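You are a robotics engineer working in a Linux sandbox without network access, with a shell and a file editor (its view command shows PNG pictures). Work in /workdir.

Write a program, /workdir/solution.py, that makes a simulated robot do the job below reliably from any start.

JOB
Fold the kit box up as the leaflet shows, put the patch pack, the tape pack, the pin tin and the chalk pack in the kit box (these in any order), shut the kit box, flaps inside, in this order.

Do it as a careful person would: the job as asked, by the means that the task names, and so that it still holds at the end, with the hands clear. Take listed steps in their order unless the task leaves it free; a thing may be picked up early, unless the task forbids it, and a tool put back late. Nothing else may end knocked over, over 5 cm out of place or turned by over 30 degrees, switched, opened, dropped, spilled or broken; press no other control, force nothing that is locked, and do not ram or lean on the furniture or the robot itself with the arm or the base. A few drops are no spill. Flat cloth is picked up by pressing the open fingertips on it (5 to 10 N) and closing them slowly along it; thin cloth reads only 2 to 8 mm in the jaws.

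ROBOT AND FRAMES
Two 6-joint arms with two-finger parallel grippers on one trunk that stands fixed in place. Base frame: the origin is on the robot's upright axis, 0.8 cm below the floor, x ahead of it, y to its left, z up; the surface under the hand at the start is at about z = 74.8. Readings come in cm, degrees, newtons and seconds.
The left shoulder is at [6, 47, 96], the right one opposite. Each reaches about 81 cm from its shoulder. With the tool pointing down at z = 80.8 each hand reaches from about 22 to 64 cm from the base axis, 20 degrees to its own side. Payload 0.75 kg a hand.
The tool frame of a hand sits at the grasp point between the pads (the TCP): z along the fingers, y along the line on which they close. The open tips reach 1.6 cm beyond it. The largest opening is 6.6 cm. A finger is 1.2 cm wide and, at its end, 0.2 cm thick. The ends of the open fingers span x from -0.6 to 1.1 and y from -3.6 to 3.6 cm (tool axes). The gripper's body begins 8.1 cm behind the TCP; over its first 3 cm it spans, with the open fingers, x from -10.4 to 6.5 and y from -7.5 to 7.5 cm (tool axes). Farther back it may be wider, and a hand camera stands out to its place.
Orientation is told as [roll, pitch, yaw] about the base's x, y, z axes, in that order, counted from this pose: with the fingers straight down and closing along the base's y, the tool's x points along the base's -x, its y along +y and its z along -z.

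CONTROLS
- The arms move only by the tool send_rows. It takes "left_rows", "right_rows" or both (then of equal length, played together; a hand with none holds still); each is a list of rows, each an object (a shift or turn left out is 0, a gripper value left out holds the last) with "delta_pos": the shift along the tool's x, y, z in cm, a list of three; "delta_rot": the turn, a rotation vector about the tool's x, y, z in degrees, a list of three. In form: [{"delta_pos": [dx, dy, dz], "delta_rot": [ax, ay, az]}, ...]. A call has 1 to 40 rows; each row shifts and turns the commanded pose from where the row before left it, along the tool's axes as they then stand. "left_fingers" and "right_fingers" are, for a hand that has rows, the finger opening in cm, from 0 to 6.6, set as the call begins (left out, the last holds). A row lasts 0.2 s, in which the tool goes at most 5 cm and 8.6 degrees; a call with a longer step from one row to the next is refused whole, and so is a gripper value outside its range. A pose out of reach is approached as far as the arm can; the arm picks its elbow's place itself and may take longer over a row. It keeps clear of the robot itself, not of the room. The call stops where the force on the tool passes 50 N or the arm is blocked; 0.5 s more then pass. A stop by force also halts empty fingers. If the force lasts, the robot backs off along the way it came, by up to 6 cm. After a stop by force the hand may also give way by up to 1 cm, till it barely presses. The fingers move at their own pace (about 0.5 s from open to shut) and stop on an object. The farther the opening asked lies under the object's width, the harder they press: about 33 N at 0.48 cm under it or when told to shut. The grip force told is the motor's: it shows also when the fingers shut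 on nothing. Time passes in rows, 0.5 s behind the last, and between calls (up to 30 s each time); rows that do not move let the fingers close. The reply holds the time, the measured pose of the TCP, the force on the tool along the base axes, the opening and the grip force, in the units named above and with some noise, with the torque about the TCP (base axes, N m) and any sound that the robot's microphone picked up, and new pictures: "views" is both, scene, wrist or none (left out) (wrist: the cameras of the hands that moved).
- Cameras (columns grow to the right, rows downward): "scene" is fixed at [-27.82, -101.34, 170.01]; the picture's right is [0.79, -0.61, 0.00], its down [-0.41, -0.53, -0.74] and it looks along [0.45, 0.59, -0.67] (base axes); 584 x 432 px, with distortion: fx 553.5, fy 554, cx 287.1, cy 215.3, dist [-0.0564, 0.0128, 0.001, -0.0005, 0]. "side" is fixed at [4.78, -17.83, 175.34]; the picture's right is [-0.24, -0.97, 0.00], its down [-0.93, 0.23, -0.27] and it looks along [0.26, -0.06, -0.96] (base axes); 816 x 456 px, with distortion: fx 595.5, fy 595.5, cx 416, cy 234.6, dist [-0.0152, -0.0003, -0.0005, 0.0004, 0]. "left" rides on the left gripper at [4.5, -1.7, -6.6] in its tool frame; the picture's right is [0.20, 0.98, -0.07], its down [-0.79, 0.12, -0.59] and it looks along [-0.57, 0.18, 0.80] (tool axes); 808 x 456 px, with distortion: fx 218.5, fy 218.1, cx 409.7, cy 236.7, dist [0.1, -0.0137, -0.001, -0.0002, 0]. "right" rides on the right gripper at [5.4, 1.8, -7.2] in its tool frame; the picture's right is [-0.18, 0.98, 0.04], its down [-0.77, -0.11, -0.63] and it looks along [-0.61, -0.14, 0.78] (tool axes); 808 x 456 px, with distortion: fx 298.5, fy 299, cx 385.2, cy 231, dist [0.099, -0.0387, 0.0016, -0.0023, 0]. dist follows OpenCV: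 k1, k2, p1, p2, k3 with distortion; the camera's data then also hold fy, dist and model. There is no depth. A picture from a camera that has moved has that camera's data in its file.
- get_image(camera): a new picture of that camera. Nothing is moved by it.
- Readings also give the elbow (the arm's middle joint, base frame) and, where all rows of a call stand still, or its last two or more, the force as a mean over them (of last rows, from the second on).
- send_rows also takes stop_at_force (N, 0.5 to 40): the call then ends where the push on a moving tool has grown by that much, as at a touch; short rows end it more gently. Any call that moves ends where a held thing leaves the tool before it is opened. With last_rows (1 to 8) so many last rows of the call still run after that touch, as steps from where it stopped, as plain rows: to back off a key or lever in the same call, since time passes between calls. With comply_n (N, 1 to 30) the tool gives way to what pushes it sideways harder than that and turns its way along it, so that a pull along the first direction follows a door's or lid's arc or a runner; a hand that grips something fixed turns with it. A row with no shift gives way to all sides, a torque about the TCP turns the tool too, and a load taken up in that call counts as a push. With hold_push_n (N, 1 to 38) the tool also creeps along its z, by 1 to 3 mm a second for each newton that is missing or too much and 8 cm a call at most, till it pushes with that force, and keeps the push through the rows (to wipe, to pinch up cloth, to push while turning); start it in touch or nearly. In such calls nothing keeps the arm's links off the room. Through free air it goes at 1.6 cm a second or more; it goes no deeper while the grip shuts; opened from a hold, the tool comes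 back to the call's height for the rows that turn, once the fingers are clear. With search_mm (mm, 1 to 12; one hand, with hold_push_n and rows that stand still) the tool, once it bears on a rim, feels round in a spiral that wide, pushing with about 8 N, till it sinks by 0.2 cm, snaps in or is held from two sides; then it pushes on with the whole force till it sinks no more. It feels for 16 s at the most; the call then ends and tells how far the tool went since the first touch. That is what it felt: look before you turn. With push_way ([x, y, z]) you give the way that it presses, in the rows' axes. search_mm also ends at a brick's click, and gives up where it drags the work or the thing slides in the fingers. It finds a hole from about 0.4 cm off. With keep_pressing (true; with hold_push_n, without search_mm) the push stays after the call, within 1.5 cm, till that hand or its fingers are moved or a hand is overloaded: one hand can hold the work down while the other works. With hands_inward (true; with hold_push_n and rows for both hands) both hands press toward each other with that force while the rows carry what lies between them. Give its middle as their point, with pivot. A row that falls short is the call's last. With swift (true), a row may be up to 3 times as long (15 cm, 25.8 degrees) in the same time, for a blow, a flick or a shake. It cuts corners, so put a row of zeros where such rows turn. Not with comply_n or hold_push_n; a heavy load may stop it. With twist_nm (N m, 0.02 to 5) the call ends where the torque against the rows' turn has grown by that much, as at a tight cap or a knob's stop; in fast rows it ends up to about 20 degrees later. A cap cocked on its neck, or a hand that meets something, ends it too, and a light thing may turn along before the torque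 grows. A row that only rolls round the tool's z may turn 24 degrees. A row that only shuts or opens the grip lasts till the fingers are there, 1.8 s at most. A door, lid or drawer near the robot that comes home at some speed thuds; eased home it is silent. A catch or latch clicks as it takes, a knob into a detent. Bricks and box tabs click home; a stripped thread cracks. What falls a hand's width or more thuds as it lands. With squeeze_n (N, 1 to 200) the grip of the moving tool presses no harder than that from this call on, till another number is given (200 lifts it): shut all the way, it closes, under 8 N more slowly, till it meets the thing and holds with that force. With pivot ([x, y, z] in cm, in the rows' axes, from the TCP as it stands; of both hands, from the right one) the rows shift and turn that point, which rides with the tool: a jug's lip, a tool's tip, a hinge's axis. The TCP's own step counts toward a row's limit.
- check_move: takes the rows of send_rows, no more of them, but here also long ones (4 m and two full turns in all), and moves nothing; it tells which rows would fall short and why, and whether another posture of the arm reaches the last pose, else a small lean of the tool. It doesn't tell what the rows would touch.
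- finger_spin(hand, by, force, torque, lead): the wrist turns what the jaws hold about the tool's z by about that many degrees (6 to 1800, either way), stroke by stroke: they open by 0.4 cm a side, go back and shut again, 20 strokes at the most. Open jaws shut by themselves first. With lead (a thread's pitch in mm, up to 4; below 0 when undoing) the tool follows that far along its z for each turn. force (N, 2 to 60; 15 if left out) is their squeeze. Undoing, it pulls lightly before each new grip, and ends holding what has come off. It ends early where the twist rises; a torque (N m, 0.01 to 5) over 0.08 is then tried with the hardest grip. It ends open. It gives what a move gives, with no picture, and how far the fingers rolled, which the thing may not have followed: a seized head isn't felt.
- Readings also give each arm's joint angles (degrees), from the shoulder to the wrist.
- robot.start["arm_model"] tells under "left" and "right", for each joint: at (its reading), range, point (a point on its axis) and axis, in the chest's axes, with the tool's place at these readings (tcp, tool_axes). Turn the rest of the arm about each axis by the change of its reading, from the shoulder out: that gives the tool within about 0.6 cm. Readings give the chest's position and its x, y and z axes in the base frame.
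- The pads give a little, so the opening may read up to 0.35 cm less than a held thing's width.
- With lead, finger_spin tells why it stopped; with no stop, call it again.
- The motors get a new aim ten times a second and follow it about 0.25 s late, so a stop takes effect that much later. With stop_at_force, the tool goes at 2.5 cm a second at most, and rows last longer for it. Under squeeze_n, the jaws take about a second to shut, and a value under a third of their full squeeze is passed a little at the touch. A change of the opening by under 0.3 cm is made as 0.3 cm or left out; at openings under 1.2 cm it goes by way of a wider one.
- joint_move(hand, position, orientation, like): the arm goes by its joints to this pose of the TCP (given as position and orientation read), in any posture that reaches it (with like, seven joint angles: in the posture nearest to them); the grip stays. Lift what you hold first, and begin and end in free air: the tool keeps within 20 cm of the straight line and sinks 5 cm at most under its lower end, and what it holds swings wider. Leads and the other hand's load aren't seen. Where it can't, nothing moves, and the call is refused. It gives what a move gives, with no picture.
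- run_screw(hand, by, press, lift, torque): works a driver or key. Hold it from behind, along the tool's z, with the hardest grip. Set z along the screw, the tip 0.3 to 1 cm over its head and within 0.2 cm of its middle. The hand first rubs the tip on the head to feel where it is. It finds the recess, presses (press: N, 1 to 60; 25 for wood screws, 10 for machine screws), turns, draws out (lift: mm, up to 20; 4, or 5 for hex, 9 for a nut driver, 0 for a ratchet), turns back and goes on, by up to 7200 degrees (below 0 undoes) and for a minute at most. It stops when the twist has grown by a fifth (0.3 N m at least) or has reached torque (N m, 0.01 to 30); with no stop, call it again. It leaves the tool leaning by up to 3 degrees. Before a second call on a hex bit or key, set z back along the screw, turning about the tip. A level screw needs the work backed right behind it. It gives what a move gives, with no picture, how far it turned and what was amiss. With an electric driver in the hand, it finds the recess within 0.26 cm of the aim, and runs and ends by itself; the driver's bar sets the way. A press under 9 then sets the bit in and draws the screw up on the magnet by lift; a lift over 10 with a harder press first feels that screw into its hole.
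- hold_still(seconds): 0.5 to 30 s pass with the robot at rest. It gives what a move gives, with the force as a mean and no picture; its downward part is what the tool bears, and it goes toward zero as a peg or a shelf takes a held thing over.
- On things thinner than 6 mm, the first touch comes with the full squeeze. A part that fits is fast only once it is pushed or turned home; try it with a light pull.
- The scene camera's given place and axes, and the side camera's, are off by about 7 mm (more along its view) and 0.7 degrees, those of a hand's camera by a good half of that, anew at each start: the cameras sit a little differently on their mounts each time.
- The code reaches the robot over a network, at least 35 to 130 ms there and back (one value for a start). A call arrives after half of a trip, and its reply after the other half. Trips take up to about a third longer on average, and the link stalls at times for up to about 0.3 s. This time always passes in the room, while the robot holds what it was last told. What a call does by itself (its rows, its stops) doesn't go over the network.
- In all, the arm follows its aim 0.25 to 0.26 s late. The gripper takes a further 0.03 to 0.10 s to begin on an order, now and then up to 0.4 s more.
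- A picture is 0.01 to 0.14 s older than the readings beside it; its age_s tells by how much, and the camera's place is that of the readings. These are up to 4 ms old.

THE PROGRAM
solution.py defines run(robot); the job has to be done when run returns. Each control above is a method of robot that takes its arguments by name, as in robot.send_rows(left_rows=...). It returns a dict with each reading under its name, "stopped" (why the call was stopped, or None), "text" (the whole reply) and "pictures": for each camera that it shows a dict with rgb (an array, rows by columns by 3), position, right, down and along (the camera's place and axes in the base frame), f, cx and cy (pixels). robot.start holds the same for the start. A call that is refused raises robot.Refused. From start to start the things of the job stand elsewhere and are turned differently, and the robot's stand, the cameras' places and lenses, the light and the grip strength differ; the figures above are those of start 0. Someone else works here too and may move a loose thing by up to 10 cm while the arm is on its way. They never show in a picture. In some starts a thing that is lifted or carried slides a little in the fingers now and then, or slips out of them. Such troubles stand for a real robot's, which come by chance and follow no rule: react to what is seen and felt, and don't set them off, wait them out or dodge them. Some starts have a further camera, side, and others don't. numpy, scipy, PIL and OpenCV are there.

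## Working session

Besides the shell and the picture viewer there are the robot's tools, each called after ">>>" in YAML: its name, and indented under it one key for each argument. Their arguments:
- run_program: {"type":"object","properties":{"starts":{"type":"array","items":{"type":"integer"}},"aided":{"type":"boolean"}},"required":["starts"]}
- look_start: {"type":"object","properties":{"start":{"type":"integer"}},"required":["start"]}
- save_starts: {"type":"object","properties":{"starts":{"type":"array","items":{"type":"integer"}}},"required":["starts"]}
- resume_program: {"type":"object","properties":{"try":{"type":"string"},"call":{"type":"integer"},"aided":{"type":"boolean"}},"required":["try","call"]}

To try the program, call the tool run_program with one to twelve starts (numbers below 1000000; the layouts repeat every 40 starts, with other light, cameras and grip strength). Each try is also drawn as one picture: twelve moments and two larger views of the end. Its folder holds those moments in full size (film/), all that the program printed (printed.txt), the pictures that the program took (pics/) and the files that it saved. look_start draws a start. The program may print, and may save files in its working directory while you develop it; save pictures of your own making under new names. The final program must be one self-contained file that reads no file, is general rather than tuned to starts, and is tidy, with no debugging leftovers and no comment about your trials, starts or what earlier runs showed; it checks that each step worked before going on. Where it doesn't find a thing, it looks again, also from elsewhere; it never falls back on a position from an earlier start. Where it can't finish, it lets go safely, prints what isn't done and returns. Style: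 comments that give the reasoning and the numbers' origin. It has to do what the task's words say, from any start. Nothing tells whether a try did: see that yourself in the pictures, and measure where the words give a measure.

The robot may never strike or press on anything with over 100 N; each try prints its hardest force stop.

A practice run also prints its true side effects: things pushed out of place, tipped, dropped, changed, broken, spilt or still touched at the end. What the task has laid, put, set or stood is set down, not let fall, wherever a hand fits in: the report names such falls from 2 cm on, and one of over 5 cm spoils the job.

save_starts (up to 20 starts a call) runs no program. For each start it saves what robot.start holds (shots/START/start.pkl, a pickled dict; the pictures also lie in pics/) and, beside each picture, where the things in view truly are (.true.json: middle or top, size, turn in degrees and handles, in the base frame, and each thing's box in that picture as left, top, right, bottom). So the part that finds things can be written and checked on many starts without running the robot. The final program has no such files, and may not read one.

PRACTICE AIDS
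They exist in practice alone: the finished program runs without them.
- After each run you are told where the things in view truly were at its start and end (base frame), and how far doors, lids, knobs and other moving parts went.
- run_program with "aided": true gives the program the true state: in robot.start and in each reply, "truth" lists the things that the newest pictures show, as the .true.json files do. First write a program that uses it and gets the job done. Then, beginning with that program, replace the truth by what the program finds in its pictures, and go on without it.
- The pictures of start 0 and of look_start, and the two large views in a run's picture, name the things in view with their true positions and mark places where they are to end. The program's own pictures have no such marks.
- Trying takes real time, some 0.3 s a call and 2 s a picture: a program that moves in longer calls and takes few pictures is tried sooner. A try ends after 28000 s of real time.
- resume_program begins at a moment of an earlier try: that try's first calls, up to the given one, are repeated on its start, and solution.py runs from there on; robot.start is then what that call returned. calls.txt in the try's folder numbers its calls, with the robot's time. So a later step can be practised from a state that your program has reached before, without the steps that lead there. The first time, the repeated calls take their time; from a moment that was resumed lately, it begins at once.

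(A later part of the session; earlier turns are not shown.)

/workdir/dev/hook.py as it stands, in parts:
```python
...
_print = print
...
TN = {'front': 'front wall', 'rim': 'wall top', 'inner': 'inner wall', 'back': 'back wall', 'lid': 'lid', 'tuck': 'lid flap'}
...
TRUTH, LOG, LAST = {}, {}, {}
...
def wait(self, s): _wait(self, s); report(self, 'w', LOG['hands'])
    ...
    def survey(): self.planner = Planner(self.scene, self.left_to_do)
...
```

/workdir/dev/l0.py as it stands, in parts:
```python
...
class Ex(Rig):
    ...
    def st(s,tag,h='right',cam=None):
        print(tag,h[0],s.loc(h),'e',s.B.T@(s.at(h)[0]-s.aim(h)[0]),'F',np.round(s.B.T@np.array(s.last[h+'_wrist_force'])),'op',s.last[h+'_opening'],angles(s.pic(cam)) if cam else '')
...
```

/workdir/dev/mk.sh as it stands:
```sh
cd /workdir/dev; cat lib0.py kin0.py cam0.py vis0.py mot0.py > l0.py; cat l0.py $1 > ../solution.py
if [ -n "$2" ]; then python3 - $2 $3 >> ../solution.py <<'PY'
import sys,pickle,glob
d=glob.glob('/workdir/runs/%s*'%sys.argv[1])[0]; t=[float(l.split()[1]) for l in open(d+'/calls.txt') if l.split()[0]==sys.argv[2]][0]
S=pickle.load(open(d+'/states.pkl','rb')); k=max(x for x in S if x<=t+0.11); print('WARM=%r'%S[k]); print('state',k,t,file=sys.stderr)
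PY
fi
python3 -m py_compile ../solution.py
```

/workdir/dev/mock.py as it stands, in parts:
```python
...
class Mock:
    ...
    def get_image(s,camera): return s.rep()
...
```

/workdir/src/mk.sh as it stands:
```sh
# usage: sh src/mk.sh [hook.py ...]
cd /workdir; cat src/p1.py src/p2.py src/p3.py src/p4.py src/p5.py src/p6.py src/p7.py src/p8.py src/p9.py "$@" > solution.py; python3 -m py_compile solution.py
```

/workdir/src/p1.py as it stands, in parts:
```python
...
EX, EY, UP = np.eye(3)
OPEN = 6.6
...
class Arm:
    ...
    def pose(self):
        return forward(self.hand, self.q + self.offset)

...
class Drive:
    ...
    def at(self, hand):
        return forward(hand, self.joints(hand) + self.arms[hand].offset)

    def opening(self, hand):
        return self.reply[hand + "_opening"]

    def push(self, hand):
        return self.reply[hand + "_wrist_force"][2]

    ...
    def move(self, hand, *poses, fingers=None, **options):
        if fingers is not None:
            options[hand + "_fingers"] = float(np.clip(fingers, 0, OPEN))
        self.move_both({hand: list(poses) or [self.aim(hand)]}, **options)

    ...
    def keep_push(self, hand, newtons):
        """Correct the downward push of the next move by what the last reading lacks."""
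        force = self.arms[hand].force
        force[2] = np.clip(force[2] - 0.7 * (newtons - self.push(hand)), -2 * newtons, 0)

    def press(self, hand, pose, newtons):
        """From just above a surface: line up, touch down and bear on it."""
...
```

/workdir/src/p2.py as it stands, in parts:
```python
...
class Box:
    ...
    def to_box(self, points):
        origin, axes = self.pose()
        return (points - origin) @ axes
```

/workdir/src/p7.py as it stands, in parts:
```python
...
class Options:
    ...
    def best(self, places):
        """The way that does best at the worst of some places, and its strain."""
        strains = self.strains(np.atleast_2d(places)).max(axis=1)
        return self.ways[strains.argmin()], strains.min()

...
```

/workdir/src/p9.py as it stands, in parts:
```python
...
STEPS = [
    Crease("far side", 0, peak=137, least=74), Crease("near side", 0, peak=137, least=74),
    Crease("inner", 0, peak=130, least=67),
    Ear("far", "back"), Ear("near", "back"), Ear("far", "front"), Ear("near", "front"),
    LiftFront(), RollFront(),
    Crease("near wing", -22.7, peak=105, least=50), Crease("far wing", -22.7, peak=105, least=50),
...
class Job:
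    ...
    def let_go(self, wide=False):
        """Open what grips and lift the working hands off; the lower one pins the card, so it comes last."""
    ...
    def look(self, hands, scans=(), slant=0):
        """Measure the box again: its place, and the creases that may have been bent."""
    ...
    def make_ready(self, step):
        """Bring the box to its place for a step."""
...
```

```bash
cd /workdir && cat dev/t15.py && python3 dev/t15.py '06[012]*' 2>&1 | cut -c1-160 | grep -E "^(125|135|136|138|140|142|139)" ; sed -n 1,40p src/p2.py; cat dev/hook.py
```

```text
# lever stages: opening/push per stage
import glob,re,sys
for f in sorted(glob.glob('/workdir/runs/%s/log.txt'%sys.argv[1])):
    L=open(f).read().split('\n'); step=''; i=0; out=[]
    def parse(l):
        m=re.search(r'^\s+([mw]) ([lr]) .*F\[(.*?)\] w([\d.]+)/(\d+) t(-?[\d.]+)',l)
        return m and (m[1],m[2],[int(x) for x in m[3].split()],float(m[4]),int(m[5]),abs(float(m[6])))
    for i,l in enumerate(L):
        if l and l[0]!=' ': step=''.join(w[0] for w in l.split()[3:]) if l.startswith('folding') else ''
        p=parse(l)
        if step and p and p[5]<3 and p[4]>=8 and parse(L[i-1]) and parse(L[i-1])[4]<3 and parse(L[i+1]) and 8<parse(L[i+1])[5]<11.5 and p[3]>5.6:
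            s=[]; j=i
            while j<i+7 and parse(L[j]): q=parse(L[j]); s.append('%.1f/%d'%(q[3],q[2][2])); j+=1
            print(f.split('/')[-2][-3:],step,p[1],p[4],*s,'' if j==i+7 else L[j].strip()[:25]+L[j][45:70])
135 fs r 9 6.5/28 6.5/34 6.4/30 3.8/17 the panel's edge slipped 
135 fs r 12 6.3/28 6.2/34 6.0/31 5.6/24 4.9/20 4.9/29 4.9/29 
135 fs r 9 6.0/26 5.7/24 5.4/28 5.0/27 4.5/18 4.5/19 4.9/18 
135 ns r 12 5.8/21 5.7/22 5.6/24 5.5/26 5.4/29 4.9/30 4.9/29 
135 ns r 8 6.0/19 5.8/23 5.5/24 5.2/25 4.8/27 4.8/27 5.0/21 
135 i r 12 6.4/26 6.3/32 6.3/30 6.0/27 4.7/23 4.7/25 4.7/25 
135 i r 9 6.2/28 6.0/26 5.7/29 5.4/29 4.7/14 4.7/15 5.0/16 
135 i r 8 6.0/30 5.7/29 5.4/31 5.0/29 4.5/23 3.9/24 3.2/22 
135 nw r 12 6.0/23 5.9/27 5.8/28 5.6/32 5.2/29 the move was stopped in r the force on the tool pa
136 ns r 9 6.1/27 5.0/24 2.0/21 the panel's edge slipped 
136 ns r 15 6.2/24 6.1/25 1.8/10 the panel's edge slipped 
136 ns r 18 6.0/26 5.0/20 5.0/29 5.0/33 5.0/29 4.9/29 4.9/30 
136 fs r 17 6.2/28 6.2/36 1.1/18 the panel's edge slipped 
136 fs r 18 6.4/30 6.3/37 6.1/34 4.9/25 4.9/25 4.9/28 4.9/27 
136 i r 19 6.4/26 6.3/26 1.3/22 the panel's edge slipped 
136 i r 18 6.2/32 6.2/33 5.4/27 5.3/28 4.8/26 4.7/28 4.7/27 
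138 fs r 11 6.1/34 6.1/35 4.2/25 the panel's edge slipped 
138 fs r 13 6.2/29 6.1/33 6.0/33 4.9/24 4.9/27 4.9/28 4.9/28 
138 fs r 9 6.0/27 5.8/30 5.5/29 5.1/23 4.6/22 4.6/22 4.9/21 
138 ns r 13 5.9/25 5.8/26 2.4/9 the panel's edge slipped 
138 ns r 18 5.8/21 5.8/24 5.7/26 1.1/2 the panel's edge slipped 
138 ns r 18 6.0/25 5.9/27 5.0/27 5.0/34 5.0/33 5.0/31 5.0/30 
138 i r 17 6.3/28 6.3/29 6.2/33 0.0/11 the panel's edge slipped 
138 i r 18 6.3/33 6.3/33 6.2/33 4.8/23 4.8/23 4.7/26 4.7/27 
138 nw r 17 5.8/27 5.8/26 0.0/9 the panel's edge slipped 
138 nw r 18 6.2/31 6.1/27 5.4/26 0.0/10 the panel's edge slipped 
138 nw r 18 6.1/21 6.0/22 4.8/23 4.2/30 4.2/32 4.2/34 4.1/34 
138 fw r 18 6.3/35 6.3/37 6.1/36 0.1/16 the panel's edge slipped 
138 fw r 18 6.1/33 5.9/37 4.0/23 4.0/28 3.9/23 3.8/28 3.8/29 
138 t r 18 5.8/24 5.7/22 0.0/8 the panel's edge slipped 
138 t r 17 5.9/23 5.8/25 4.9/25 4.2/31 4.2/34 4.1/32 4.1/32 
142 fs r 11 6.4/31 6.3/33 3.5/25 the panel's edge slipped 
142 fs r 13 6.2/34 6.1/40 6.0/37 5.0/23 5.0/26 the move was stopped in r the held thing left the 
142 fs r 17 6.1/33 6.0/34 4.8/28 4.8/29 4.7/26 4.6/29 4.6/29 
142 ns r 17 6.0/26 5.7/24 5.6/28 0.0/7 the panel's edge slipped 
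142 ns r 17 6.0/25 5.9/26 5.0/29 5.0/33 5.0/32 5.0/30 5.0/32 
142 i r 17 6.0/32 6.0/32 5.9/31 0.0/17 the panel's edge slipped 
142 i r 17 6.0/32 6.0/34 4.8/26 4.8/32 4.8/29 4.7/26 4.7/25 
142 nw r 18 6.2/28 6.1/27 0.7/11 the panel's edge slipped 
142 nw r 17 6.0/22 5.9/26 4.2/24 4.1/34 4.1/31 4.1/32 4.1/32 
142 fw r 17 6.3/27 1.2/26 the panel's edge slipped 
142 fw r 18 6.2/28 6.1/32 6.0/33 1.2/19 the panel's edge slipped 
142 fw r 18 6.2/30 6.0/39 4.5/22 4.1/32 4.1/31 4.1/27 4.1/26 
142 t r 17 6.0/24 6.0/24 1.1/16 the panel's edge slipped 
142 t r 17 6.1/23 5.9/25 4.2/24 4.2/33 4.2/32 4.2/31 4.2/31 
139 fs r 10 6.2/33 6.2/32 6.1/31 6.0/32 5.8/23 5.6/27 5.6/27 
# ---------------------------------------------------------------- the box

CARD = 0.3   # thickness; every crease turns about the middle of it
WALL = 5.3   # height of all four walls

# A panel hangs on its parent by a crease that lies `at` cm from the middle in direction
# `out`. The outlines are the die-cut of the flat blank, measured in top views.
Panel = namedtuple("Panel", "parent out at width outline")


def die_cut():
    def mirrored(*half):
        return list(half) + [(-x, y) for x, y in half[::-1]]

    panels = {
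        "floor": Panel(None, EY, 0, 0, mirrored((8.65, -8.16), (8.65, 8.16))),
        "front": Panel("floor", EY, 8.16, WALL, mirrored((8.7, 8.16), (8.7, 13.46))),
        "rim": Panel("front", EY, 13.46, 0.68, mirrored((8.4, 13.46), (8.4, 14.14))),
        "inner": Panel("rim", EY, 14.14, 5.06, mirrored((8.4, 14.14), (8.05, 19.2))),
        "back": Panel("floor", -EY, 8.16, WALL, mirrored((8.55, -13.45), (8.55, -8.16))),
        "lid": Panel("back", -EY, 13.45, 15.35, mirrored((8.2, -28.8), (8.2, -13.45))),
        "tuck": Panel("lid", -EY, 28.8, 4.5, mirrored((6.5, -33.3), (7.6, -28.8)))}
    ear = [(8.95, 7.85), (13.75, 7.85), (13.75, 11.9), (12.7, 13.8), (8.95, 13.8)]
    wing = [(8.2, -14.1), (9.0, -14.4), (10.2, -15.4), (11.5, -17.1), (12.6, -19.0),
            (12.6, -26.4), (8.2, -28.1)]
    side = [(8.65, -7.85), (13.95, -7.85), (13.95, 7.85), (8.65, 7.85)]
    tab = [(3.1, 19.2), (6.4, 19.2), (6.3, 19.5), (3.2, 19.5)]
    for name, s in (("far", 1), ("near", -1)):
        wall = name + " side"
        panels[wall] = Panel("floor", s * EX, 8.65, WALL, np.multiply(side, (s, 1)))
        panels[name + " front ear"] = Panel(wall, EY, 7.81, 6.0, np.multiply(ear, (s, 1)))
        panels[name + " back ear"] = Panel(wall, -EY, 7.81, 6.0, np.multiply(ear, (s, -1)))
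        panels[name + " wing"] = Panel("lid", s * EX, 8.2, 4.4, np.multiply(wing, (s, 1)))
        panels[name + " tab"] = Panel("inner", EY, 19.2, 0.3, np.multiply(tab, (s, 1)))
    return panels


PANELS = die_cut()




# ======== dev hook
import pickle, time, zlib, base64, os, traceback
np.set_printoptions(precision=1, suppress=True, linewidth=200)
USE_TRUTH = globals().get('USE_TRUTH', False)
VERBOSE = globals().get('VERBOSE', ())
WARM = globals().get('WARM')
FINE = globals().get('FINE', ())
STOP_AFTER = globals().get('STOP_AFTER')
_print = print
def print(*a):
    with open('log.txt', 'a') as f: _print(*a, file=f)
    if str(a[0]).startswith(('Stopped', 'The ', 'sim ', 'Crash')): _print(*[str(x)[:420 if str(a[0]) == 'Crash' else 130] for x in a])
TN = {'front': 'front wall', 'rim': 'wall top', 'inner': 'inner wall', 'back': 'back wall', 'lid': 'lid', 'tuck': 'lid flap'}
for a, b in (('far', 'left'), ('near', 'right')):
    TN.update({a + ' side': b + ' side', a + ' front ear': b + ' front ear', a + ' back ear': b + ' back ear', a + ' wing': b + ' lid wing'})
def short(n): return ''.join(w[0] for w in n.split()) if ' ' in n else n[:2]
TRUTH, LOG, LAST = {}, {}, {}
def true_angles(): return {n: TRUTH['kit box ' + t]['now'] for n, t in TN.items() if 'kit box ' + t in TRUTH}
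def dump(kind, data):
    with open('log.pkl', 'ab') as f: pickle.dump((kind, data), f)
def packed_views(views):
    return [dict({k: v for k, v in w.__dict__.items() if k in ('q', 'focal', 'centre')}, arm=w.arm.hand, rgb=cv2.imencode('.png', w.rgb)[1], clear=cv2.imencode('.png', w.clear)[1]) for w in views]
def arms_state(job): return {h: (a.offset, a.mount, list(a.mat_colours)) for h, a in job.drive.arms.items()}
_take = Drive.take
def take(self, reply):
    _take(self, reply); TRUTH.update({t['name']: dict(t, t=reply['t']) for t in reply.get('truth') or []})
    for l in reply['text'].split('\n'):
        if l.startswith('heard'): print('   [%d] %s' % (reply['t'], l))
        if 'out of reach' in l: print('   [%d] %s' % (reply['t'], l[:600]), *[(h[0], np.degrees(self.joints(h)).round(), 'aim', np.degrees(self.arms[h].q).round()) for h in HANDS])
Drive.take = take
def peek(job):
    if 'truth' in job.drive.robot.start or TRUTH:
        for cam in [c for c in ('side', 'scene') if c in LOG.get('cams', ('scene',))][:2 if job.left_to_do and any(v in job.left_to_do[0].name for v in FINE) else 1]:
            r = job.drive.robot.get_image(camera=cam)
            TRUTH.update({t['name']: dict(t, t=job.drive.reply['t']) for t in r.get('truth') or []})
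def changed():
    A = true_angles(); s = ' '.join('%s=%d' % (short(n), v) for n, v in A.items() if abs(v - LAST.get(n, 0)) > 2.5)
    LAST.update({n: v for n, v in A.items() if abs(v - LAST.get(n, 0)) > 2.5}); return s
_move, _wait = Drive.move_both, Drive.wait
def report(d, tag, hands):
    job = LOG['job']
    if job.left_to_do and job.pilot.at_work:
        if any(v in job.left_to_do[0].name for v in VERBOSE): peek(job)
        B = job.box.pose()[1]
        print('     ', tag, *['%s %s e%s F%s w%.2f/%d t%.1f' % (h[0], job.box.to_box(d.at(h)[0]), (d.at(h)[0] - d.aim(h)[0]) @ B, np.round(np.array(d.reply[h + '_wrist_force']) @ B).astype(int), d.opening(h), d.reply[h + '_gripper_force'], np.degrees(np.arcsin(d.at(h)[1][2, 1]))) for h in hands], changed())
def move_both(self, paths, *a, **k):
    n = len(next(iter(paths.values()))); fine = LOG['job'].left_to_do and any(v in LOG['job'].left_to_do[0].name for v in FINE) and n < 9
    for part in [{h: p[i:i + 1] for h, p in paths.items()} for i in range(n)] if fine and n else [paths]:
        _move(self, part, *a, **k); LOG['hands'] = list(paths); report(self, 'm', paths)
def wait(self, s): _wait(self, s); report(self, 'w', LOG['hands'])
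Drive.move_both, Drive.wait = move_both, wait
_track = track
def track(views, box, scans, reach):
    job = LOG['job']; before = (box.place.copy(), dict(box.angles), box.table); creases = [n for s in scans for n in s]
    if reach < 3:
        peek(job)
        dump('look', dict(views=packed_views(views), arms=arms_state(job), before=before, creases=creases, truth=dict(TRUTH), t=job.drive.reply['t'], step=job.left_to_do[0].name if job.left_to_do else 'end', things={n: tuple(t) for n, t in job.scene.things.items()}))
    A = true_angles(); share = _track(views, box, scans, reach)
    fresh = lambda n: '' if TRUTH['kit box ' + TN[n]]['t'] > job.drive.reply['t'] - 12 else '?'
    print('   [%d] look%s %.2f %s d%s' % (job.drive.reply['t'], '' if reach < 3 else reach, share, box.place, box.place - before[0]), *['%s=%d%s' % (short(n), box.angles[n], '(%d%s)' % (A[n], fresh(n)) if n in A else '') for n in creases], '|', *[c for c in changed().split() if c.split('=')[0] not in map(short, creases)])
    return share
_find = Scene.find
def find(self, views, *a, **k):
    job = LOG['job']; before = {n: tuple(t) for n, t in self.things.items()}; r = _find(self, views, *a, **k)
    print('   find', a, k, r, *[(n[:2], t.middle[:2], round(t.heading), round(float(t.length), 1), round(float(t.width), 1), 'd', (t.middle - before[n][0])[:2] if n in before else None) for n, t in self.things.items() if a and n == a[0]])
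    if 1: dump('find', dict(args=(a, k), views=packed_views(views), arms=arms_state(job), before=(self.box.place.copy(), dict(self.box.angles), self.box.table), things=before, truth=dict(TRUTH), t=job.drive.reply['t']))
    return r
Scene.find = find
_cal = calibrate
def calibrate(*a):
    r = _cal(*a); print('   calibrate %.2f' % r); return r
_was = seems_moved
def seems_moved(view, box):
    job = LOG['job']; dump('near', dict(views=packed_views([view]), arms=arms_state(job), before=(box.place.copy(), dict(box.angles), box.table), truth=dict(TRUTH), t=job.drive.reply['t'], step=job.left_to_do[0].name))
    return _was(view, box)
def save_state(job):
    S = job.scene; room = dict(S.room.__dict__); room['distance'] = np.packbits(room['distance'] <= 0), room['distance'].shape
    dump('state', dict(t=job.drive.reply['t'], left=[x.name for x in job.left_to_do], name=job.left_to_do[0].name, arms={h: a.__dict__ for h, a in job.drive.arms.items()}, box=S.box.__dict__, things={n: tuple(t) for n, t in S.things.items()}, packed={n: tuple(t) for n, t in S.packed.items()}, room=room, cams=LOG['cams'], reply={k: v for k, v in job.drive.reply.items() if k not in ('pictures', 'truth')}))
def load_scene(S, W):
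    S.box.__dict__.update(W['box']); S.things = {n: Thing(*t) for n, t in W['things'].items()}
    S.packed = {n: Thing(*t) for n, t in W['packed'].items()}; S.room = Room.__new__(Room); S.room.__dict__.update(W['room']); bits, shape = S.room.distance; solid = np.unpackbits(bits)[:np.prod(shape)].reshape(shape) > 0
    S.room.distance = np.float32(ndimage.distance_transform_edt(~solid) - ndimage.distance_transform_edt(solid))
_carry = Job.carry_out
def carry_out(self, step):
    save_state(self); _carry(self, step)
    if STOP_AFTER and STOP_AFTER in step.name: self.left_to_do.pop(0); save_state(self); raise GeneratorExit('dev stop')
Job.carry_out = carry_out
_init = Job.__init__
def init(self, robot):
    LOG['job'] = self; LOG['cams'] = list(robot.start.get('pictures') or ())
    if not WARM or robot.start['t'] < 1: return _init(self, robot)
    W = min(pickle.loads(zlib.decompress(base64.b64decode(WARM))), key=lambda w: sum(norm(np.subtract(w['reply'][h + '_position'], robot.start[h + '_position'])) for h in HANDS)); LOG['cams'] = W['cams']
    Arm.__init__ = lambda s, hand, reply: s.__dict__.update({'shut': False, **W['arms'][hand]})
    _init(self, robot); self.drive.reply = W['reply']; load_scene(self.scene, W); self.left_to_do = STEPS[[s.name for s in STEPS].index(W['name']):] if type(W['left']) is int else [s for n in W['left'] for s in STEPS if s.name == n]
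    def survey(): self.planner = Planner(self.scene, self.left_to_do)
    self.survey = survey
Job.__init__ = init
_job_run = Job.run
def job_run(self):
    try: _job_run(self)
    except Setback: raise
    except Exception: print(traceback.format_exc()); print('Crash', traceback.format_exc()[-400:]); raise
Job.run = job_run
_run = run
def run(robot):
    t0 = time.time()
    try: _run(robot)
    except GeneratorExit as e: print(e)
    except Exception: print(traceback.format_exc()); print('Crash', traceback.format_exc()[-400:])
    print('sim %d real %d' % (LOG['job'].drive.reply['t'], time.time() - t0))
```

```bash
cd /workdir && cat dev/warm.py; cat dev/lg.sh dev/sm.sh; sh dev/lg.sh 063_start125 "far side" zzz | cut -c1-200 | head -50
```

```text
# usage: python3 dev/warm.py RUN[,RUN..] "step substring" ['VERBOSE=("x",)' ...]  -> writes /tmp/o.py, builds, prints call numbers
import sys, pickle, zlib, base64, os
def records(run):
    with open(f'/workdir/runs/{run}/log.pkl','rb') as f:
        while True:
            try: yield pickle.load(f)
            except EOFError: return
if __name__=='__main__':
    all_=[]
    for run in sys.argv[1].split(','):
        run,_,name=run.partition(':'); name=name or sys.argv[2]
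        W=[d for k,d in records(run) if k=='state' and name in d['name']][0]; all_.append(W)
        calls=[l.split() for l in open(f'/workdir/runs/{run}/calls.txt') if l[0].isdigit()]
        n=[int(c[0]) for c in calls if c[3]!='get_image' and float(c[1])<=W['t']+0.15][-1]
        print(run,'call',n,'t',W['t'],W['name'])
    open('/tmp/o.py','w').write('\n'.join(sys.argv[3:])+'\nWARM=%r\n'%base64.b64encode(zlib.compress(pickle.dumps(all_),9)))
    os.system('sh /workdir/src/mk.sh /tmp/o.py dev/hook.py')
# sh dev/lg.sh RUN "from" "to"  -> compact log section
awk "/^$3/{if(p)exit} /^$2/{p=1} p" /workdir/runs/$1/log.txt | sed 's/^ *//; s/  */ /g; s/\[ /[/g; s/ \]/]/g; s/-0\.\([] ]\)/0\1/g; s/\.\([] ]\)/\1/g; s/\([^0-9]\)0\./\1./g' | cut -c1-170
# sh dev/sm.sh RUN ["from" ["to"]] -> log without the moves
sh /workdir/dev/lg.sh $1 "${2:- *[a-z]}" "${3:-zzz}" | grep -v -E '^[mw] [lr] \[' | sed 's/np.float64//g; s/array//g; s/folding up the //; s/turning in the //; s/ |$//; s/ | $//' | cut -c1-150
```

```bash
cd /workdir
cat > dev/lab1.py <<'EOF'

# lever lab
def T(job, panel):
    r = job.drive.robot.get_image(camera='side' if 'side' in LOG['cams'] else 'scene')
    tr = {t['name']: t for t in r.get('truth') or []}
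    if 'kit box ' + TN[panel] not in tr:
        r = job.drive.robot.get_image(camera='right'); tr = {t['name']: t for t in r.get('truth') or []}
    return tr.get('kit box ' + TN[panel], {}).get('now')
def show(job, hand, panel, tag):
    d = job.drive; B = job.box.pose()[1]; st = [s for s in STEPS if getattr(s, 'panel', '') == panel][0]
    p, a = d.at(hand); M = np.array(d.reply[hand + '_moment']) @ B @ np.cross(st.out, UP)
    _print('%s t%.1f phi %.1f th %s w%.2f/%d F%s M%.2f z%.2f' % (tag, d.reply['t'], np.degrees(np.arcsin((a[:, 2] @ B) @ st.out)), T(job, panel), d.opening(hand), d.reply[hand + '_gripper_force'], np.round([np.array(d.reply[hand + '_wrist_force']) @ B @ st.out, d.push(hand)]).astype(int), M, job.box.to_box(p)[2]))
def lab_run(self):
    self.survey()
    step = self.left_to_do[0]
    self.make_ready(step)
    (part,), _ = self.planner.options[step].best(self.box.place)
    try: LAB(self, step, part.hand, part.choice)
    except Setback as e: _print(e)
    self.let_go(); show(self, part.hand, step.panel, 'end')
    raise GeneratorExit('lab')
_job_run = lab_run
EOF
cat > /tmp/l.py <<'EOF'
def LAB(job, self, hand, flip):
    drive, inset = job.drive, 6.2 - self.width
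    S = lambda tag: show(job, hand, self.panel, tag)
    job.press(hand, self.pose(flip, inset, -1.4, OPEN), OPEN, 30); S('press')
    drive.arms[hand].force -= job.box.pose()[1] @ self.out * 4
    drive.move(hand); S('lean')
    drive.move(hand, fingers=0, squeeze_n=10, still=5); S('sq')
    for tilt in (3, 6, 9, 12, 15, 18, 21):
        drive.keep_push(hand, 29)
        job.move(hand, self.pose(flip, inset, tilt, drive.opening(hand))); S('m')
        drive.wait(3); S('  w')
        if drive.opening(hand) < 4.6: break
EOF
cat dev/hook.py dev/lab1.py /tmp/l.py > /tmp/h.py
python3 dev/warm.py 063_start125,063_start138,063_start142 "far side" && sh src/mk.sh /tmp/o.py /tmp/h.py; cat src/mk.sh
```

```text
063_start125 call 85 t 191.2 folding up the far side
063_start138 call 84 t 172.8 folding up the far side
063_start142 call 83 t 184.8 folding up the far side
# usage: sh src/mk.sh [hook.py ...]
cd /workdir; cat src/p1.py src/p2.py src/p3.py src/p4.py src/p5.py src/p6.py src/p7.py src/p8.py src/p9.py "$@" > solution.py; python3 -m py_compile solution.py
```

>>> resume_program:
  try: "063_start125"
  call: 85
  aided: true

```text
start 125: the program ran to its end; ended at 273 s after 44 calls; force stops 0; side effects: none; picture: runs/064_start125/film.png
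truly, at the start (base frame, cm): kit box middle [42.7, -12.5, 75.1], turned 160.0 degrees; patch pack middle [47.2, 18.7, 75.9], turned 76.0 degrees; kit box inside top [42.6, -12.6, 75.3], turned 160.0 degrees; tape pack middle [53.5, 31.0, 75.8], turned -157.0 degrees; pin tin middle [38.8, 21.2, 76.0], turned -86.0 degrees; chalk pack middle [37.7, 10.1, 75.8], turned 64.0 degrees; side wall middle [38.3, 38.9, 81.2], turned -66.0 degrees; kit box right side middle [32.0, -8.6, 75.1], turned to -0.0 degrees (shut 90.0, open 0.0); kit box right back ear middle [28.4, -18.7, 75.1], turned to 0.0 degrees (shut 90.0, open 0.0); side wall middle [35.8, 44.4, 81.2], turned -66.0 degrees; kit box right front ear middle [35.7, 1.5, 75.1], turned to -0.0 degrees (shut 90.0, open 0.0); slotted block middle [37.0, 41.7, 76.2], turned -66.0 degrees; kit box inner wall middle [48.4, 3.3, 75.1], turned to -0.0 degrees (shut 90.0, open 0.0); kit box back wall middle [39.0, -22.6, 75.1], turned to -0.0 degrees (shut 90.0, open 0.0); kit box wall top middle [47.4, 0.5, 75.1], turned to -0.0 degrees (shut 90.0, open 0.0); kit box right lid wing middle [25.8, -29.2, 75.1], turned to 0.0 degrees (shut 90.0, open 0.0)
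truly, at the end (base frame, cm): kit box middle [42.7, -12.4, 75.1], turned 160.0 degrees; patch pack middle [47.2, 18.7, 75.9], turned 76.0 degrees; kit box inside top [42.7, -12.6, 75.3], turned 160.0 degrees; tape pack middle [53.5, 31.0, 75.8], turned -157.0 degrees; pin tin middle [38.8, 21.2, 76.0], turned -86.0 degrees; chalk pack middle [28.0, 18.9, 75.8], turned -30.0 degrees; kit box left side middle [53.4, -16.2, 75.1], turned to 0.1 degrees (shut 90.0, open 0.0); kit box left back ear middle [49.7, -26.4, 75.1], turned to 0.0 degrees (shut 90.0, open 0.0); kit box left front ear middle [57.0, -6.1, 75.1], turned to 0.0 degrees (shut 90.0, open 0.0); kit box back wall middle [39.1, -22.6, 75.1], turned to 0.0 degrees (shut 90.0, open 0.0); kit box front wall middle [46.4, -2.2, 75.1], turned to 0.0 degrees (shut 90.0, open 0.0); leaflet middle [71.2, -7.9, 88.2], turned -85.0 degrees; kit box wall top middle [47.4, 0.6, 75.1], turned to -0.0 degrees (shut 90.0, open 0.0); kit box inner wall middle [48.4, 3.4, 75.1], turned to -0.0 degrees (shut 90.0, open 0.0); kit box left lid wing middle [45.1, -36.1, 75.1], turned to 0.0 degrees (shut 90.0, open 0.0); kit box right side middle [32.1, -8.6, 75.1], turned to -0.0 degrees (shut 90.0, open 0.0)
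truly, parts that move: kit box right side turns from 90 (shut) to 0 (open) degrees: -0 at the start, -0 to -0 on the way, -0 at the end; kit box right back ear turns from 90 (shut) to 0 (open) degrees: 0 at the start, 0 to 0 on the way, 0 at the end; kit box right front ear turns from 90 (shut) to 0 (open) degrees: -0 at the start, -0 to -0 on the way, -0 at the end; kit box inner wall turns from 90 (shut) to 0 (open) degrees: -0 at the start, -0 to -0 on the way, -0 at the end; kit box back wall turns from 90 (shut) to 0 (open) degrees: -0 at the start, -0 to -0 on the way, 0 at the end; kit box wall top turns from 90 (shut) to 0 (open) degrees: -0 at the start, -0 to -0 on the way, -0 at the end; kit box right lid wing turns from 90 (shut) to 0 (open) degrees: 0 at the start, 0 to 0 on the way, 0 at the end; kit box lid flap turns from 90 (shut) to 0 (open) degrees: 0 at the start, 0 to 0 on the way, 0 at the end
press t244.5 phi -1.8 th 0.0 w6.60/0 F[ 1 27] M-0.89 z0.15
lean t245.4 phi -1.8 th 0.0 w6.55/0 F[-1 25] M-0.73 z0.16
sq t252.0 phi -2.0 th 0.0 w6.24/8 F[ 4 32] M-1.11 z0.12
m t252.9 phi 1.9 th 4.8 w6.21/8 F[ 5 27] M-1.03 z0.37
  w t256.5 phi 2.0 th 4.9 w6.21/8 F[ 5 28] M-1.05 z0.37
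m t257.9 phi 5.0 th 8.4 w6.19/8 F[ 6 30] M-1.12 z0.53
  w t261.5 phi 5.0 th 8.4 w6.19/8 F[ 6 29] M-1.11 z0.53
m t262.9 phi 8.4 th 12.4 w6.16/8 F[ 5 29] M-1.19 z0.70
  w t266.5 phi 8.4 th 12.4 w6.16/8 F[ 5 30] M-1.14 z0.70
m t268.1 phi 10.8 th 0.1 w4.37/0 F[-3 31] M-0.67 z0.69
  w t271.8 phi 10.5 th 0.1 w0.00/1 F[-4 23] M-0.11 z0.26
end t273.4 phi 12.0 th 0.1 w0.00/1 F[ 0 -4] M0.05 z8.98
sim 273 real 68
```

```bash
cd /workdir && cat > /tmp/l.py <<'EOF'
def LAB(job, self, hand, flip):
    drive, inset = job.drive, 6.2 - self.width
    S = lambda tag: show(job, hand, self.panel, tag)
    for sq, t0, N in ((4, -1.4, 29), (10, -4, 29), (14, -1.4, 29), (25, -1.4, 29)):
        job.press(hand, self.pose(flip, inset, t0, OPEN), OPEN, N + 1)
        drive.arms[hand].force -= job.box.pose()[1] @ self.out * 4
        drive.move(hand)
        drive.move(hand, fingers=0, squeeze_n=sq, still=5); S('sq %d %.1f' % (sq, t0))
        for tilt in (3, 6, 8, 10, 12, 14, 16, 18, 21, 24, 28):
            drive.keep_push(hand, N)
            job.move(hand, self.pose(flip, inset, tilt, drive.opening(hand))); S('  m')
            if drive.opening(hand) < 4.6: break
        job.let_go()
EOF
cat dev/hook.py dev/lab1.py /tmp/l.py > /tmp/h.py; sh src/mk.sh /tmp/o.py /tmp/h.py
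```

```text
(no output)
```

>>> resume_program:
  try: "063_start125"
  call: 85
  aided: true

```text
start 125: the program ran to its end; ended at 229 s after 12 calls; force stops 0; side effects: none; picture: runs/065_start125/film.png
truly, at the start (base frame, cm): kit box middle [42.7, -12.5, 75.1], turned 160.0 degrees; patch pack middle [47.2, 18.7, 75.9], turned 76.0 degrees; kit box inside top [42.6, -12.6, 75.3], turned 160.0 degrees; tape pack middle [53.5, 31.0, 75.8], turned -157.0 degrees; pin tin middle [38.8, 21.2, 76.0], turned -86.0 degrees; chalk pack middle [37.7, 10.1, 75.8], turned 64.0 degrees; side wall middle [38.3, 38.9, 81.2], turned -66.0 degrees; kit box right side middle [32.0, -8.6, 75.1], turned to -0.0 degrees (shut 90.0, open 0.0); kit box right back ear middle [28.4, -18.7, 75.1], turned to 0.0 degrees (shut 90.0, open 0.0); side wall middle [35.8, 44.4, 81.2], turned -66.0 degrees; kit box right front ear middle [35.7, 1.5, 75.1], turned to -0.0 degrees (shut 90.0, open 0.0); slotted block middle [37.0, 41.7, 76.2], turned -66.0 degrees; kit box inner wall middle [48.4, 3.3, 75.1], turned to -0.0 degrees (shut 90.0, open 0.0); kit box back wall middle [39.0, -22.6, 75.1], turned to -0.0 degrees (shut 90.0, open 0.0); kit box wall top middle [47.4, 0.5, 75.1], turned to -0.0 degrees (shut 90.0, open 0.0); kit box right lid wing middle [25.8, -29.2, 75.1], turned to 0.0 degrees (shut 90.0, open 0.0)
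truly, at the end (base frame, cm): kit box middle [42.7, -12.5, 75.1], turned 160.0 degrees; patch pack middle [47.2, 18.7, 75.9], turned 76.0 degrees; kit box inside top [42.6, -12.6, 75.3], turned 160.0 degrees; tape pack middle [53.5, 31.0, 75.8], turned -157.0 degrees; pin tin middle [38.8, 21.2, 76.0], turned -86.0 degrees; chalk pack middle [37.8, 9.8, 75.8], turned 62.0 degrees; side wall middle [35.8, 44.4, 81.2], turned -66.0 degrees; side wall middle [38.3, 38.9, 81.2], turned -66.0 degrees; kit box lid flap middle [32.2, -41.6, 75.1], turned to 0.0 degrees (shut 90.0, open 0.0); slotted block middle [37.0, 41.7, 76.2], turned -66.0 degrees; reel rod middle [38.7, 55.0, 81.5], turned 87.0 degrees; kit box right lid wing middle [25.8, -29.2, 75.1], turned to 0.0 degrees (shut 90.0, open 0.0); kit box lid middle [35.5, -32.3, 75.1], turned to 0.0 degrees (shut 90.0, open 0.0); rod collar middle [20.9, 50.1, 75.4], turned 108.0 degrees; rod collar middle [29.3, 53.1, 75.4], turned 67.0 degrees; kit box left lid wing middle [45.0, -36.1, 75.1], turned to 0.0 degrees (shut 90.0, open 0.0)
truly, parts that move: kit box right side turns from 90 (shut) to 0 (open) degrees: -0 at the start, -0 to -0 on the way, -0 at the end; kit box right back ear turns from 90 (shut) to 0 (open) degrees: 0 at the start, 0 to 0 on the way, 0 at the end; kit box right front ear turns from 90 (shut) to 0 (open) degrees: -0 at the start, -0 to -0 on the way, -0 at the end; kit box inner wall turns from 90 (shut) to 0 (open) degrees: -0 at the start, -0 to -0 on the way, -0 at the end; kit box back wall turns from 90 (shut) to 0 (open) degrees: -0 at the start, -0 to -0 on the way, -0 at the end; kit box wall top turns from 90 (shut) to 0 (open) degrees: -0 at the start, -0 to -0 on the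 way, -0 at the end; kit box right lid wing turns from 90 (shut) to 0 (open) degrees: 0 at the start, 0 to 0 on the way, 0 at the end; kit box front wall turns from 90 (shut) to 0 (open) degrees: -0 at the start, -0 to -0 on the way, -0 at the end
Stopped: the move was stopped in row 5 (left hand): the held thing left the tool; the commanded pose is now the measured one. Not 
sim 228 real 22
```

```bash
cd /workdir && sed -i 's/^    self.make_ready(step)$/    if np.ptp([self.box.place, self.planner.places(self.left_to_do)[0]], axis=0).any(): self.make_ready(step)/' dev/lab1.py; cat dev/hook.py dev/lab1.py /tmp/l.py > /tmp/h.py; sh src/mk.sh /tmp/o.py /tmp/h.py; cat runs/065_start125/log.txt | cut -c1-200 | head -20
```

```text
  setting the chalk pack aside
   find ('chalk pack',) {'within': 12} True ('ch', array([37.7, 10.2]), 63, 5.1, 3.9, 'd', array([0.1, 0.1]))
      m l [-12.3  19.7   3. ] e[ 0.   0.2 -0. ] F[ 1 -1  2] w5.80/0 t0.1 
      m l [-12.3  19.7   0.3] e[ 0.   0.2 -0.1] F[-1  0  1] w5.80/0 t0.2 
      m l [-12.4  19.7   0.2] e[-0.   0.2 -0.2] F[-1  1  2] w3.69/7 t0.3 
      w l [-14.4  20.4   3.6] e[ 0.1 -0.  -0. ] F[0 0 0] w0.00/1 t-0.5 
Stopped: the move was stopped in row 5 (left hand): the held thing left the tool; the commanded pose is now the measured one. Not done: folding up the far side; folding up the near side; folding up th
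      m l [-14.6  20.5   8.8] e[-0.1  0.  -0.2] F[ 0  0 -2] w0.00/1 t-0.1 
sim 228 real 22
```

>>> resume_program:
  try: "063_start125"
  call: 85
  aided: true

```text
start 125: the program ran to its end; ended at 279 s after 59 calls; force stops 0; side effects: none; picture: runs/066_start125/film.png
truly, at the start (base frame, cm): kit box middle [42.7, -12.5, 75.1], turned 160.0 degrees; patch pack middle [47.2, 18.7, 75.9], turned 76.0 degrees; kit box inside top [42.6, -12.6, 75.3], turned 160.0 degrees; tape pack middle [53.5, 31.0, 75.8], turned -157.0 degrees; pin tin middle [38.8, 21.2, 76.0], turned -86.0 degrees; chalk pack middle [37.7, 10.1, 75.8], turned 64.0 degrees; side wall middle [38.3, 38.9, 81.2], turned -66.0 degrees; kit box right side middle [32.0, -8.6, 75.1], turned to -0.0 degrees (shut 90.0, open 0.0); kit box right back ear middle [28.4, -18.7, 75.1], turned to 0.0 degrees (shut 90.0, open 0.0); side wall middle [35.8, 44.4, 81.2], turned -66.0 degrees; kit box right front ear middle [35.7, 1.5, 75.1], turned to -0.0 degrees (shut 90.0, open 0.0); slotted block middle [37.0, 41.7, 76.2], turned -66.0 degrees; kit box inner wall middle [48.4, 3.3, 75.1], turned to -0.0 degrees (shut 90.0, open 0.0); kit box back wall middle [39.0, -22.6, 75.1], turned to -0.0 degrees (shut 90.0, open 0.0); kit box wall top middle [47.4, 0.5, 75.1], turned to -0.0 degrees (shut 90.0, open 0.0); kit box right lid wing middle [25.8, -29.2, 75.1], turned to 0.0 degrees (shut 90.0, open 0.0)
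truly, at the end (base frame, cm): kit box middle [42.7, -12.4, 75.1], turned 160.0 degrees; patch pack middle [47.2, 18.7, 75.9], turned 76.0 degrees; kit box inside top [42.6, -12.5, 75.3], turned 160.0 degrees; tape pack middle [53.5, 31.0, 75.8], turned -157.0 degrees; pin tin middle [38.8, 21.2, 76.0], turned -86.0 degrees; chalk pack middle [37.7, 10.1, 75.8], turned 64.0 degrees; kit box left side middle [53.3, -16.3, 75.1], turned to 0.0 degrees (shut 90.0, open 0.0); kit box left front ear middle [57.0, -6.2, 75.1], turned to 0.0 degrees (shut 90.0, open 0.0); kit box left back ear middle [49.6, -26.4, 75.1], turned to 0.0 degrees (shut 90.0, open 0.0); kit box front wall middle [46.4, -2.2, 75.1], turned to 0.1 degrees (shut 90.0, open 0.0); kit box back wall middle [39.0, -22.6, 75.1], turned to 0.0 degrees (shut 90.0, open 0.0); kit box wall top middle [47.4, 0.6, 75.1], turned to -0.0 degrees (shut 90.0, open 0.0); leaflet middle [71.2, -7.9, 88.2], turned -85.0 degrees; kit box inner wall middle [48.4, 3.4, 75.1], turned to -0.0 degrees (shut 90.0, open 0.0); kit box right side middle [32.0, -8.5, 75.1], turned to -0.0 degrees (shut 90.0, open 0.0); kit box left lid wing middle [44.9, -36.1, 75.1], turned to 0.0 degrees (shut 90.0, open 0.0)
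truly, parts that move: kit box right side turns from 90 (shut) to 0 (open) degrees: -0 at the start, -0 to -0 on the way, -0 at the end; kit box right back ear turns from 90 (shut) to 0 (open) degrees: 0 at the start, 0 to 0 on the way, 0 at the end; kit box right front ear turns from 90 (shut) to 0 (open) degrees: -0 at the start, -0 to -0 on the way, -0 at the end; kit box inner wall turns from 90 (shut) to 0 (open) degrees: -0 at the start, -0 to -0 on the way, -0 at the end; kit box back wall turns from 90 (shut) to 0 (open) degrees: -0 at the start, -0 to -0 on the way, 0 at the end; kit box wall top turns from 90 (shut) to 0 (open) degrees: -0 at the start, -0 to -0 on the way, -0 at the end; kit box right lid wing turns from 90 (shut) to 0 (open) degrees: 0 at the start, 0 to 0 on the way, 0 at the end; kit box front wall turns from 90 (shut) to 0 (open) degrees: -0 at the start, -0 to 0.1 on the way, 0.1 at the end
sq 4 -1.4 t226.3 phi -2.1 th 0.0 w6.29/2 F[ 1 32] M-0.93 z0.14
  m t227.2 phi 1.7 th 4.5 w6.27/3 F[ 6 30] M-1.12 z0.36
  m t228.8 phi 4.7 th 0.6 w4.63/1 F[-3 31] M-0.75 z0.44
  m t229.8 phi 6.8 th 0.6 w3.22/0 F[-2 34] M-0.62 z0.43
sq 10 -4.0 t248.3 phi -3.3 th -0.0 w4.42/8 F[ 6 22] M-0.04 z0.18
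  m t251.0 phi 2.4 th -0.0 w0.00/3 F[-1 29] M-0.09 z0.28
sq 14 -1.4 t268.1 phi -2.0 th 0.3 w5.98/11 F[ 1 28] M-0.88 z0.16
  m t269.4 phi 2.3 th 5.1 w5.93/13 F[ 7 31] M-1.10 z0.37
  m t270.3 phi 4.8 th 8.0 w5.90/12 F[ 7 32] M-1.12 z0.50
  m t272.1 phi 7.9 th 10.3 w5.12/12 F[ 9 22] M-0.51 z0.63
  m t273.0 phi 9.9 th 12.1 w5.07/14 F[12 28] M-0.80 z0.72
  m t273.8 phi 11.5 th 13.7 w5.07/13 F[12 29] M-0.83 z0.79
  m t274.7 phi 13.8 th 15.3 w5.07/13 F[12 28] M-0.80 z0.88
the move was stopped in row 1 (right hand): the held thing left the tool; the commanded pose is now the measured one
end t278.7 phi 14.6 th 0.0 w0.00/13 F[ 0 -3] M0.09 z8.67
sim 278 real 76
```

```bash
cd /workdir
cat > /tmp/l.py <<'EOF'
def LAB(job, self, hand, flip):
    drive, inset = job.drive, 6.2 - self.width
    S = lambda tag: show(job, hand, self.panel, tag)
    for sqs, t0, N in (((12, 16, 20, 25, 33), -1.4, 29), ((22,), -1.4, 29)):
        job.press(hand, self.pose(flip, inset, t0, OPEN), OPEN, N + 1)
        try:
            for sq in sqs:
                drive.keep_push(hand, N)
                drive.move(hand, fingers=0, squeeze_n=sq, still=5); S('sq %d' % sq)
            if len(sqs) == 1:
                for tilts in np.linspace(2.4, 48, 20).reshape(5, 4):
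                    drive.keep_push(hand, N)
                    job.move(hand, *[self.pose(flip, 0, tilt, drive.opening(hand)) for tilt in tilts]); S('  m')
                    if drive.opening(hand) < 4.6: break
        except Setback as e: _print(e)
        job.let_go()
EOF
cat dev/hook.py dev/lab1.py /tmp/l.py > /tmp/h.py; sh src/mk.sh /tmp/o.py /tmp/h.py
```

```text
(no output)
```

>>> resume_program:
  try: "063_start125"
  call: 85
  aided: true

```text
start 125: the program ran to its end; ended at 245 s after 36 calls; force stops 0; side effects: none; picture: runs/067_start125/film.png
truly, at the start (base frame, cm): kit box middle [42.7, -12.5, 75.1], turned 160.0 degrees; patch pack middle [47.2, 18.7, 75.9], turned 76.0 degrees; kit box inside top [42.6, -12.6, 75.3], turned 160.0 degrees; tape pack middle [53.5, 31.0, 75.8], turned -157.0 degrees; pin tin middle [38.8, 21.2, 76.0], turned -86.0 degrees; chalk pack middle [37.7, 10.1, 75.8], turned 64.0 degrees; side wall middle [38.3, 38.9, 81.2], turned -66.0 degrees; kit box right side middle [32.0, -8.6, 75.1], turned to -0.0 degrees (shut 90.0, open 0.0); kit box right back ear middle [28.4, -18.7, 75.1], turned to 0.0 degrees (shut 90.0, open 0.0); side wall middle [35.8, 44.4, 81.2], turned -66.0 degrees; kit box right front ear middle [35.7, 1.5, 75.1], turned to -0.0 degrees (shut 90.0, open 0.0); slotted block middle [37.0, 41.7, 76.2], turned -66.0 degrees; kit box inner wall middle [48.4, 3.3, 75.1], turned to -0.0 degrees (shut 90.0, open 0.0); kit box back wall middle [39.0, -22.6, 75.1], turned to -0.0 degrees (shut 90.0, open 0.0); kit box wall top middle [47.4, 0.5, 75.1], turned to -0.0 degrees (shut 90.0, open 0.0); kit box right lid wing middle [25.8, -29.2, 75.1], turned to 0.0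 degrees (shut 90.0, open 0.0)
truly, at the end (base frame, cm): kit box middle [41.9, -12.4, 75.1], turned 161.0 degrees; patch pack middle [47.2, 18.7, 75.9], turned 76.0 degrees; kit box inside top [41.8, -12.5, 75.3], turned 161.0 degrees; tape pack middle [53.5, 31.0, 75.8], turned -157.0 degrees; pin tin middle [38.8, 21.2, 76.0], turned -86.0 degrees; chalk pack middle [37.7, 10.1, 75.8], turned 64.0 degrees; kit box left side middle [52.6, -16.1, 75.1], turned to -0.0 degrees (shut 90.0, open 0.0); kit box left front ear middle [56.1, -5.9, 75.2], turned to 0.8 degrees (shut 90.0, open 0.0); kit box left back ear middle [49.1, -26.2, 75.2], turned to 0.9 degrees (shut 90.0, open 0.0); kit box front wall middle [45.4, -2.1, 75.1], turned to 0.2 degrees (shut 90.0, open 0.0); kit box back wall middle [38.3, -22.6, 75.1], turned to 0.0 degrees (shut 90.0, open 0.0); leaflet middle [71.2, -7.9, 88.2], turned -85.0 degrees; kit box wall top middle [46.4, 0.7, 75.1], turned to -0.0 degrees (shut 90.0, open 0.0); kit box inner wall middle [47.4, 3.5, 75.1], turned to -0.0 degrees (shut 90.0, open 0.0); kit box left lid wing middle [44.5, -36.0, 75.1], turned to 0.2 degrees (shut 90.0, open 0.0); kit box right side middle [31.2, -8.7, 75.1], turned to 0.1 degrees (shut 90.0, open 0.0)
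truly, parts that move: kit box right side turns from 90 (shut) to 0 (open) degrees: -0 at the start, -0 to 0.1 on the way, 0.1 at the end; kit box right back ear turns from 90 (shut) to 0 (open) degrees: 0 at the start, 0 to 0 on the way, 0 at the end; kit box right front ear turns from 90 (shut) to 0 (open) degrees: -0 at the start, -0 to -0 on the way, -0 at the end; kit box inner wall turns from 90 (shut) to 0 (open) degrees: -0 at the start, -0 to -0 on the way, -0 at the end; kit box back wall turns from 90 (shut) to 0 (open) degrees: -0 at the start, -0 to -0 on the way, 0 at the end; kit box wall top turns from 90 (shut) to 0 (open) degrees: -0 at the start, -0 to -0 on the way, -0 at the end; kit box right lid wing turns from 90 (shut) to 0 (open) degrees: 0 at the start, 0 to 0 on the way, 0 at the end; kit box front wall turns from 90 (shut) to 0 (open) degrees: -0 at the start, -0 to 0.2 on the way, 0.2 at the end
sq 12 t220.7 phi -1.9 th 0.0 w6.24/10 F[-1 31] M-0.83 z0.15
sq 16 t222.6 phi -1.3 th 0.9 w4.99/13 F[ 0 24] M-0.47 z0.24
sq 20 t224.4 phi -1.3 th 0.9 w4.99/16 F[ 5 29] M-0.81 z0.23
sq 25 t226.3 phi -1.2 th 0.9 w4.97/22 F[ 7 31] M-0.93 z0.22
sq 33 t228.1 phi -0.3 th -0.1 w0.00/22 F[ 2 24] M0.13 z0.27
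sq 22 t240.1 phi -2.1 th 0.1 w4.99/20 F[-4 28] M-0.86 z0.16
  m t241.5 phi 8.1 th 9.7 w4.97/19 F[-2 37] M-1.31 z0.61
  m t243.3 phi 17.9 th -0.0 w0.00/17 F[-3 20] M0.03 z0.30
end t245.0 phi 19.2 th -0.0 w0.00/17 F[ 1 -3] M0.07 z9.03
sim 245 real 46
```

```bash
cd /workdir
cat > /tmp/l.py <<'EOF'
def LAB(job, self, hand, flip):
    drive, inset = job.drive, 6.2 - self.width
    S = lambda tag: show(job, hand, self.panel, tag)
    for sq, t0, N in ((19, -1.4, 29), (25, -1.4, 29)):
        job.press(hand, self.pose(flip, inset, t0, OPEN), OPEN, N + 1)
        try:
            for s in (16, sq):
                drive.keep_push(hand, N)
                drive.move(hand, fingers=0, squeeze_n=s, still=5)
            job.move(hand, self.pose(flip, -0.2, -2, drive.opening(hand))); S('sq %d' % sq)
            for tilt in (4, 8, 10, 12, 14, 15.5, 17, 18.5, 20, 22, 24, 28, 34, 40):
                drive.keep_push(hand, N)
                job.move(hand, self.pose(flip, -0.2, tilt, drive.opening(hand))); S('  m')
                if tilt in (12, 17): drive.robot.get_image(camera=hand)
                if drive.opening(hand) < 4.6: break
        except Setback as e: _print(e)
        job.let_go(); S('off'); job.look([hand], self.scans)
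EOF
cat dev/hook.py dev/lab1.py /tmp/l.py > /tmp/h.py; sh src/mk.sh /tmp/o.py /tmp/h.py
```

```text
(no output)
```

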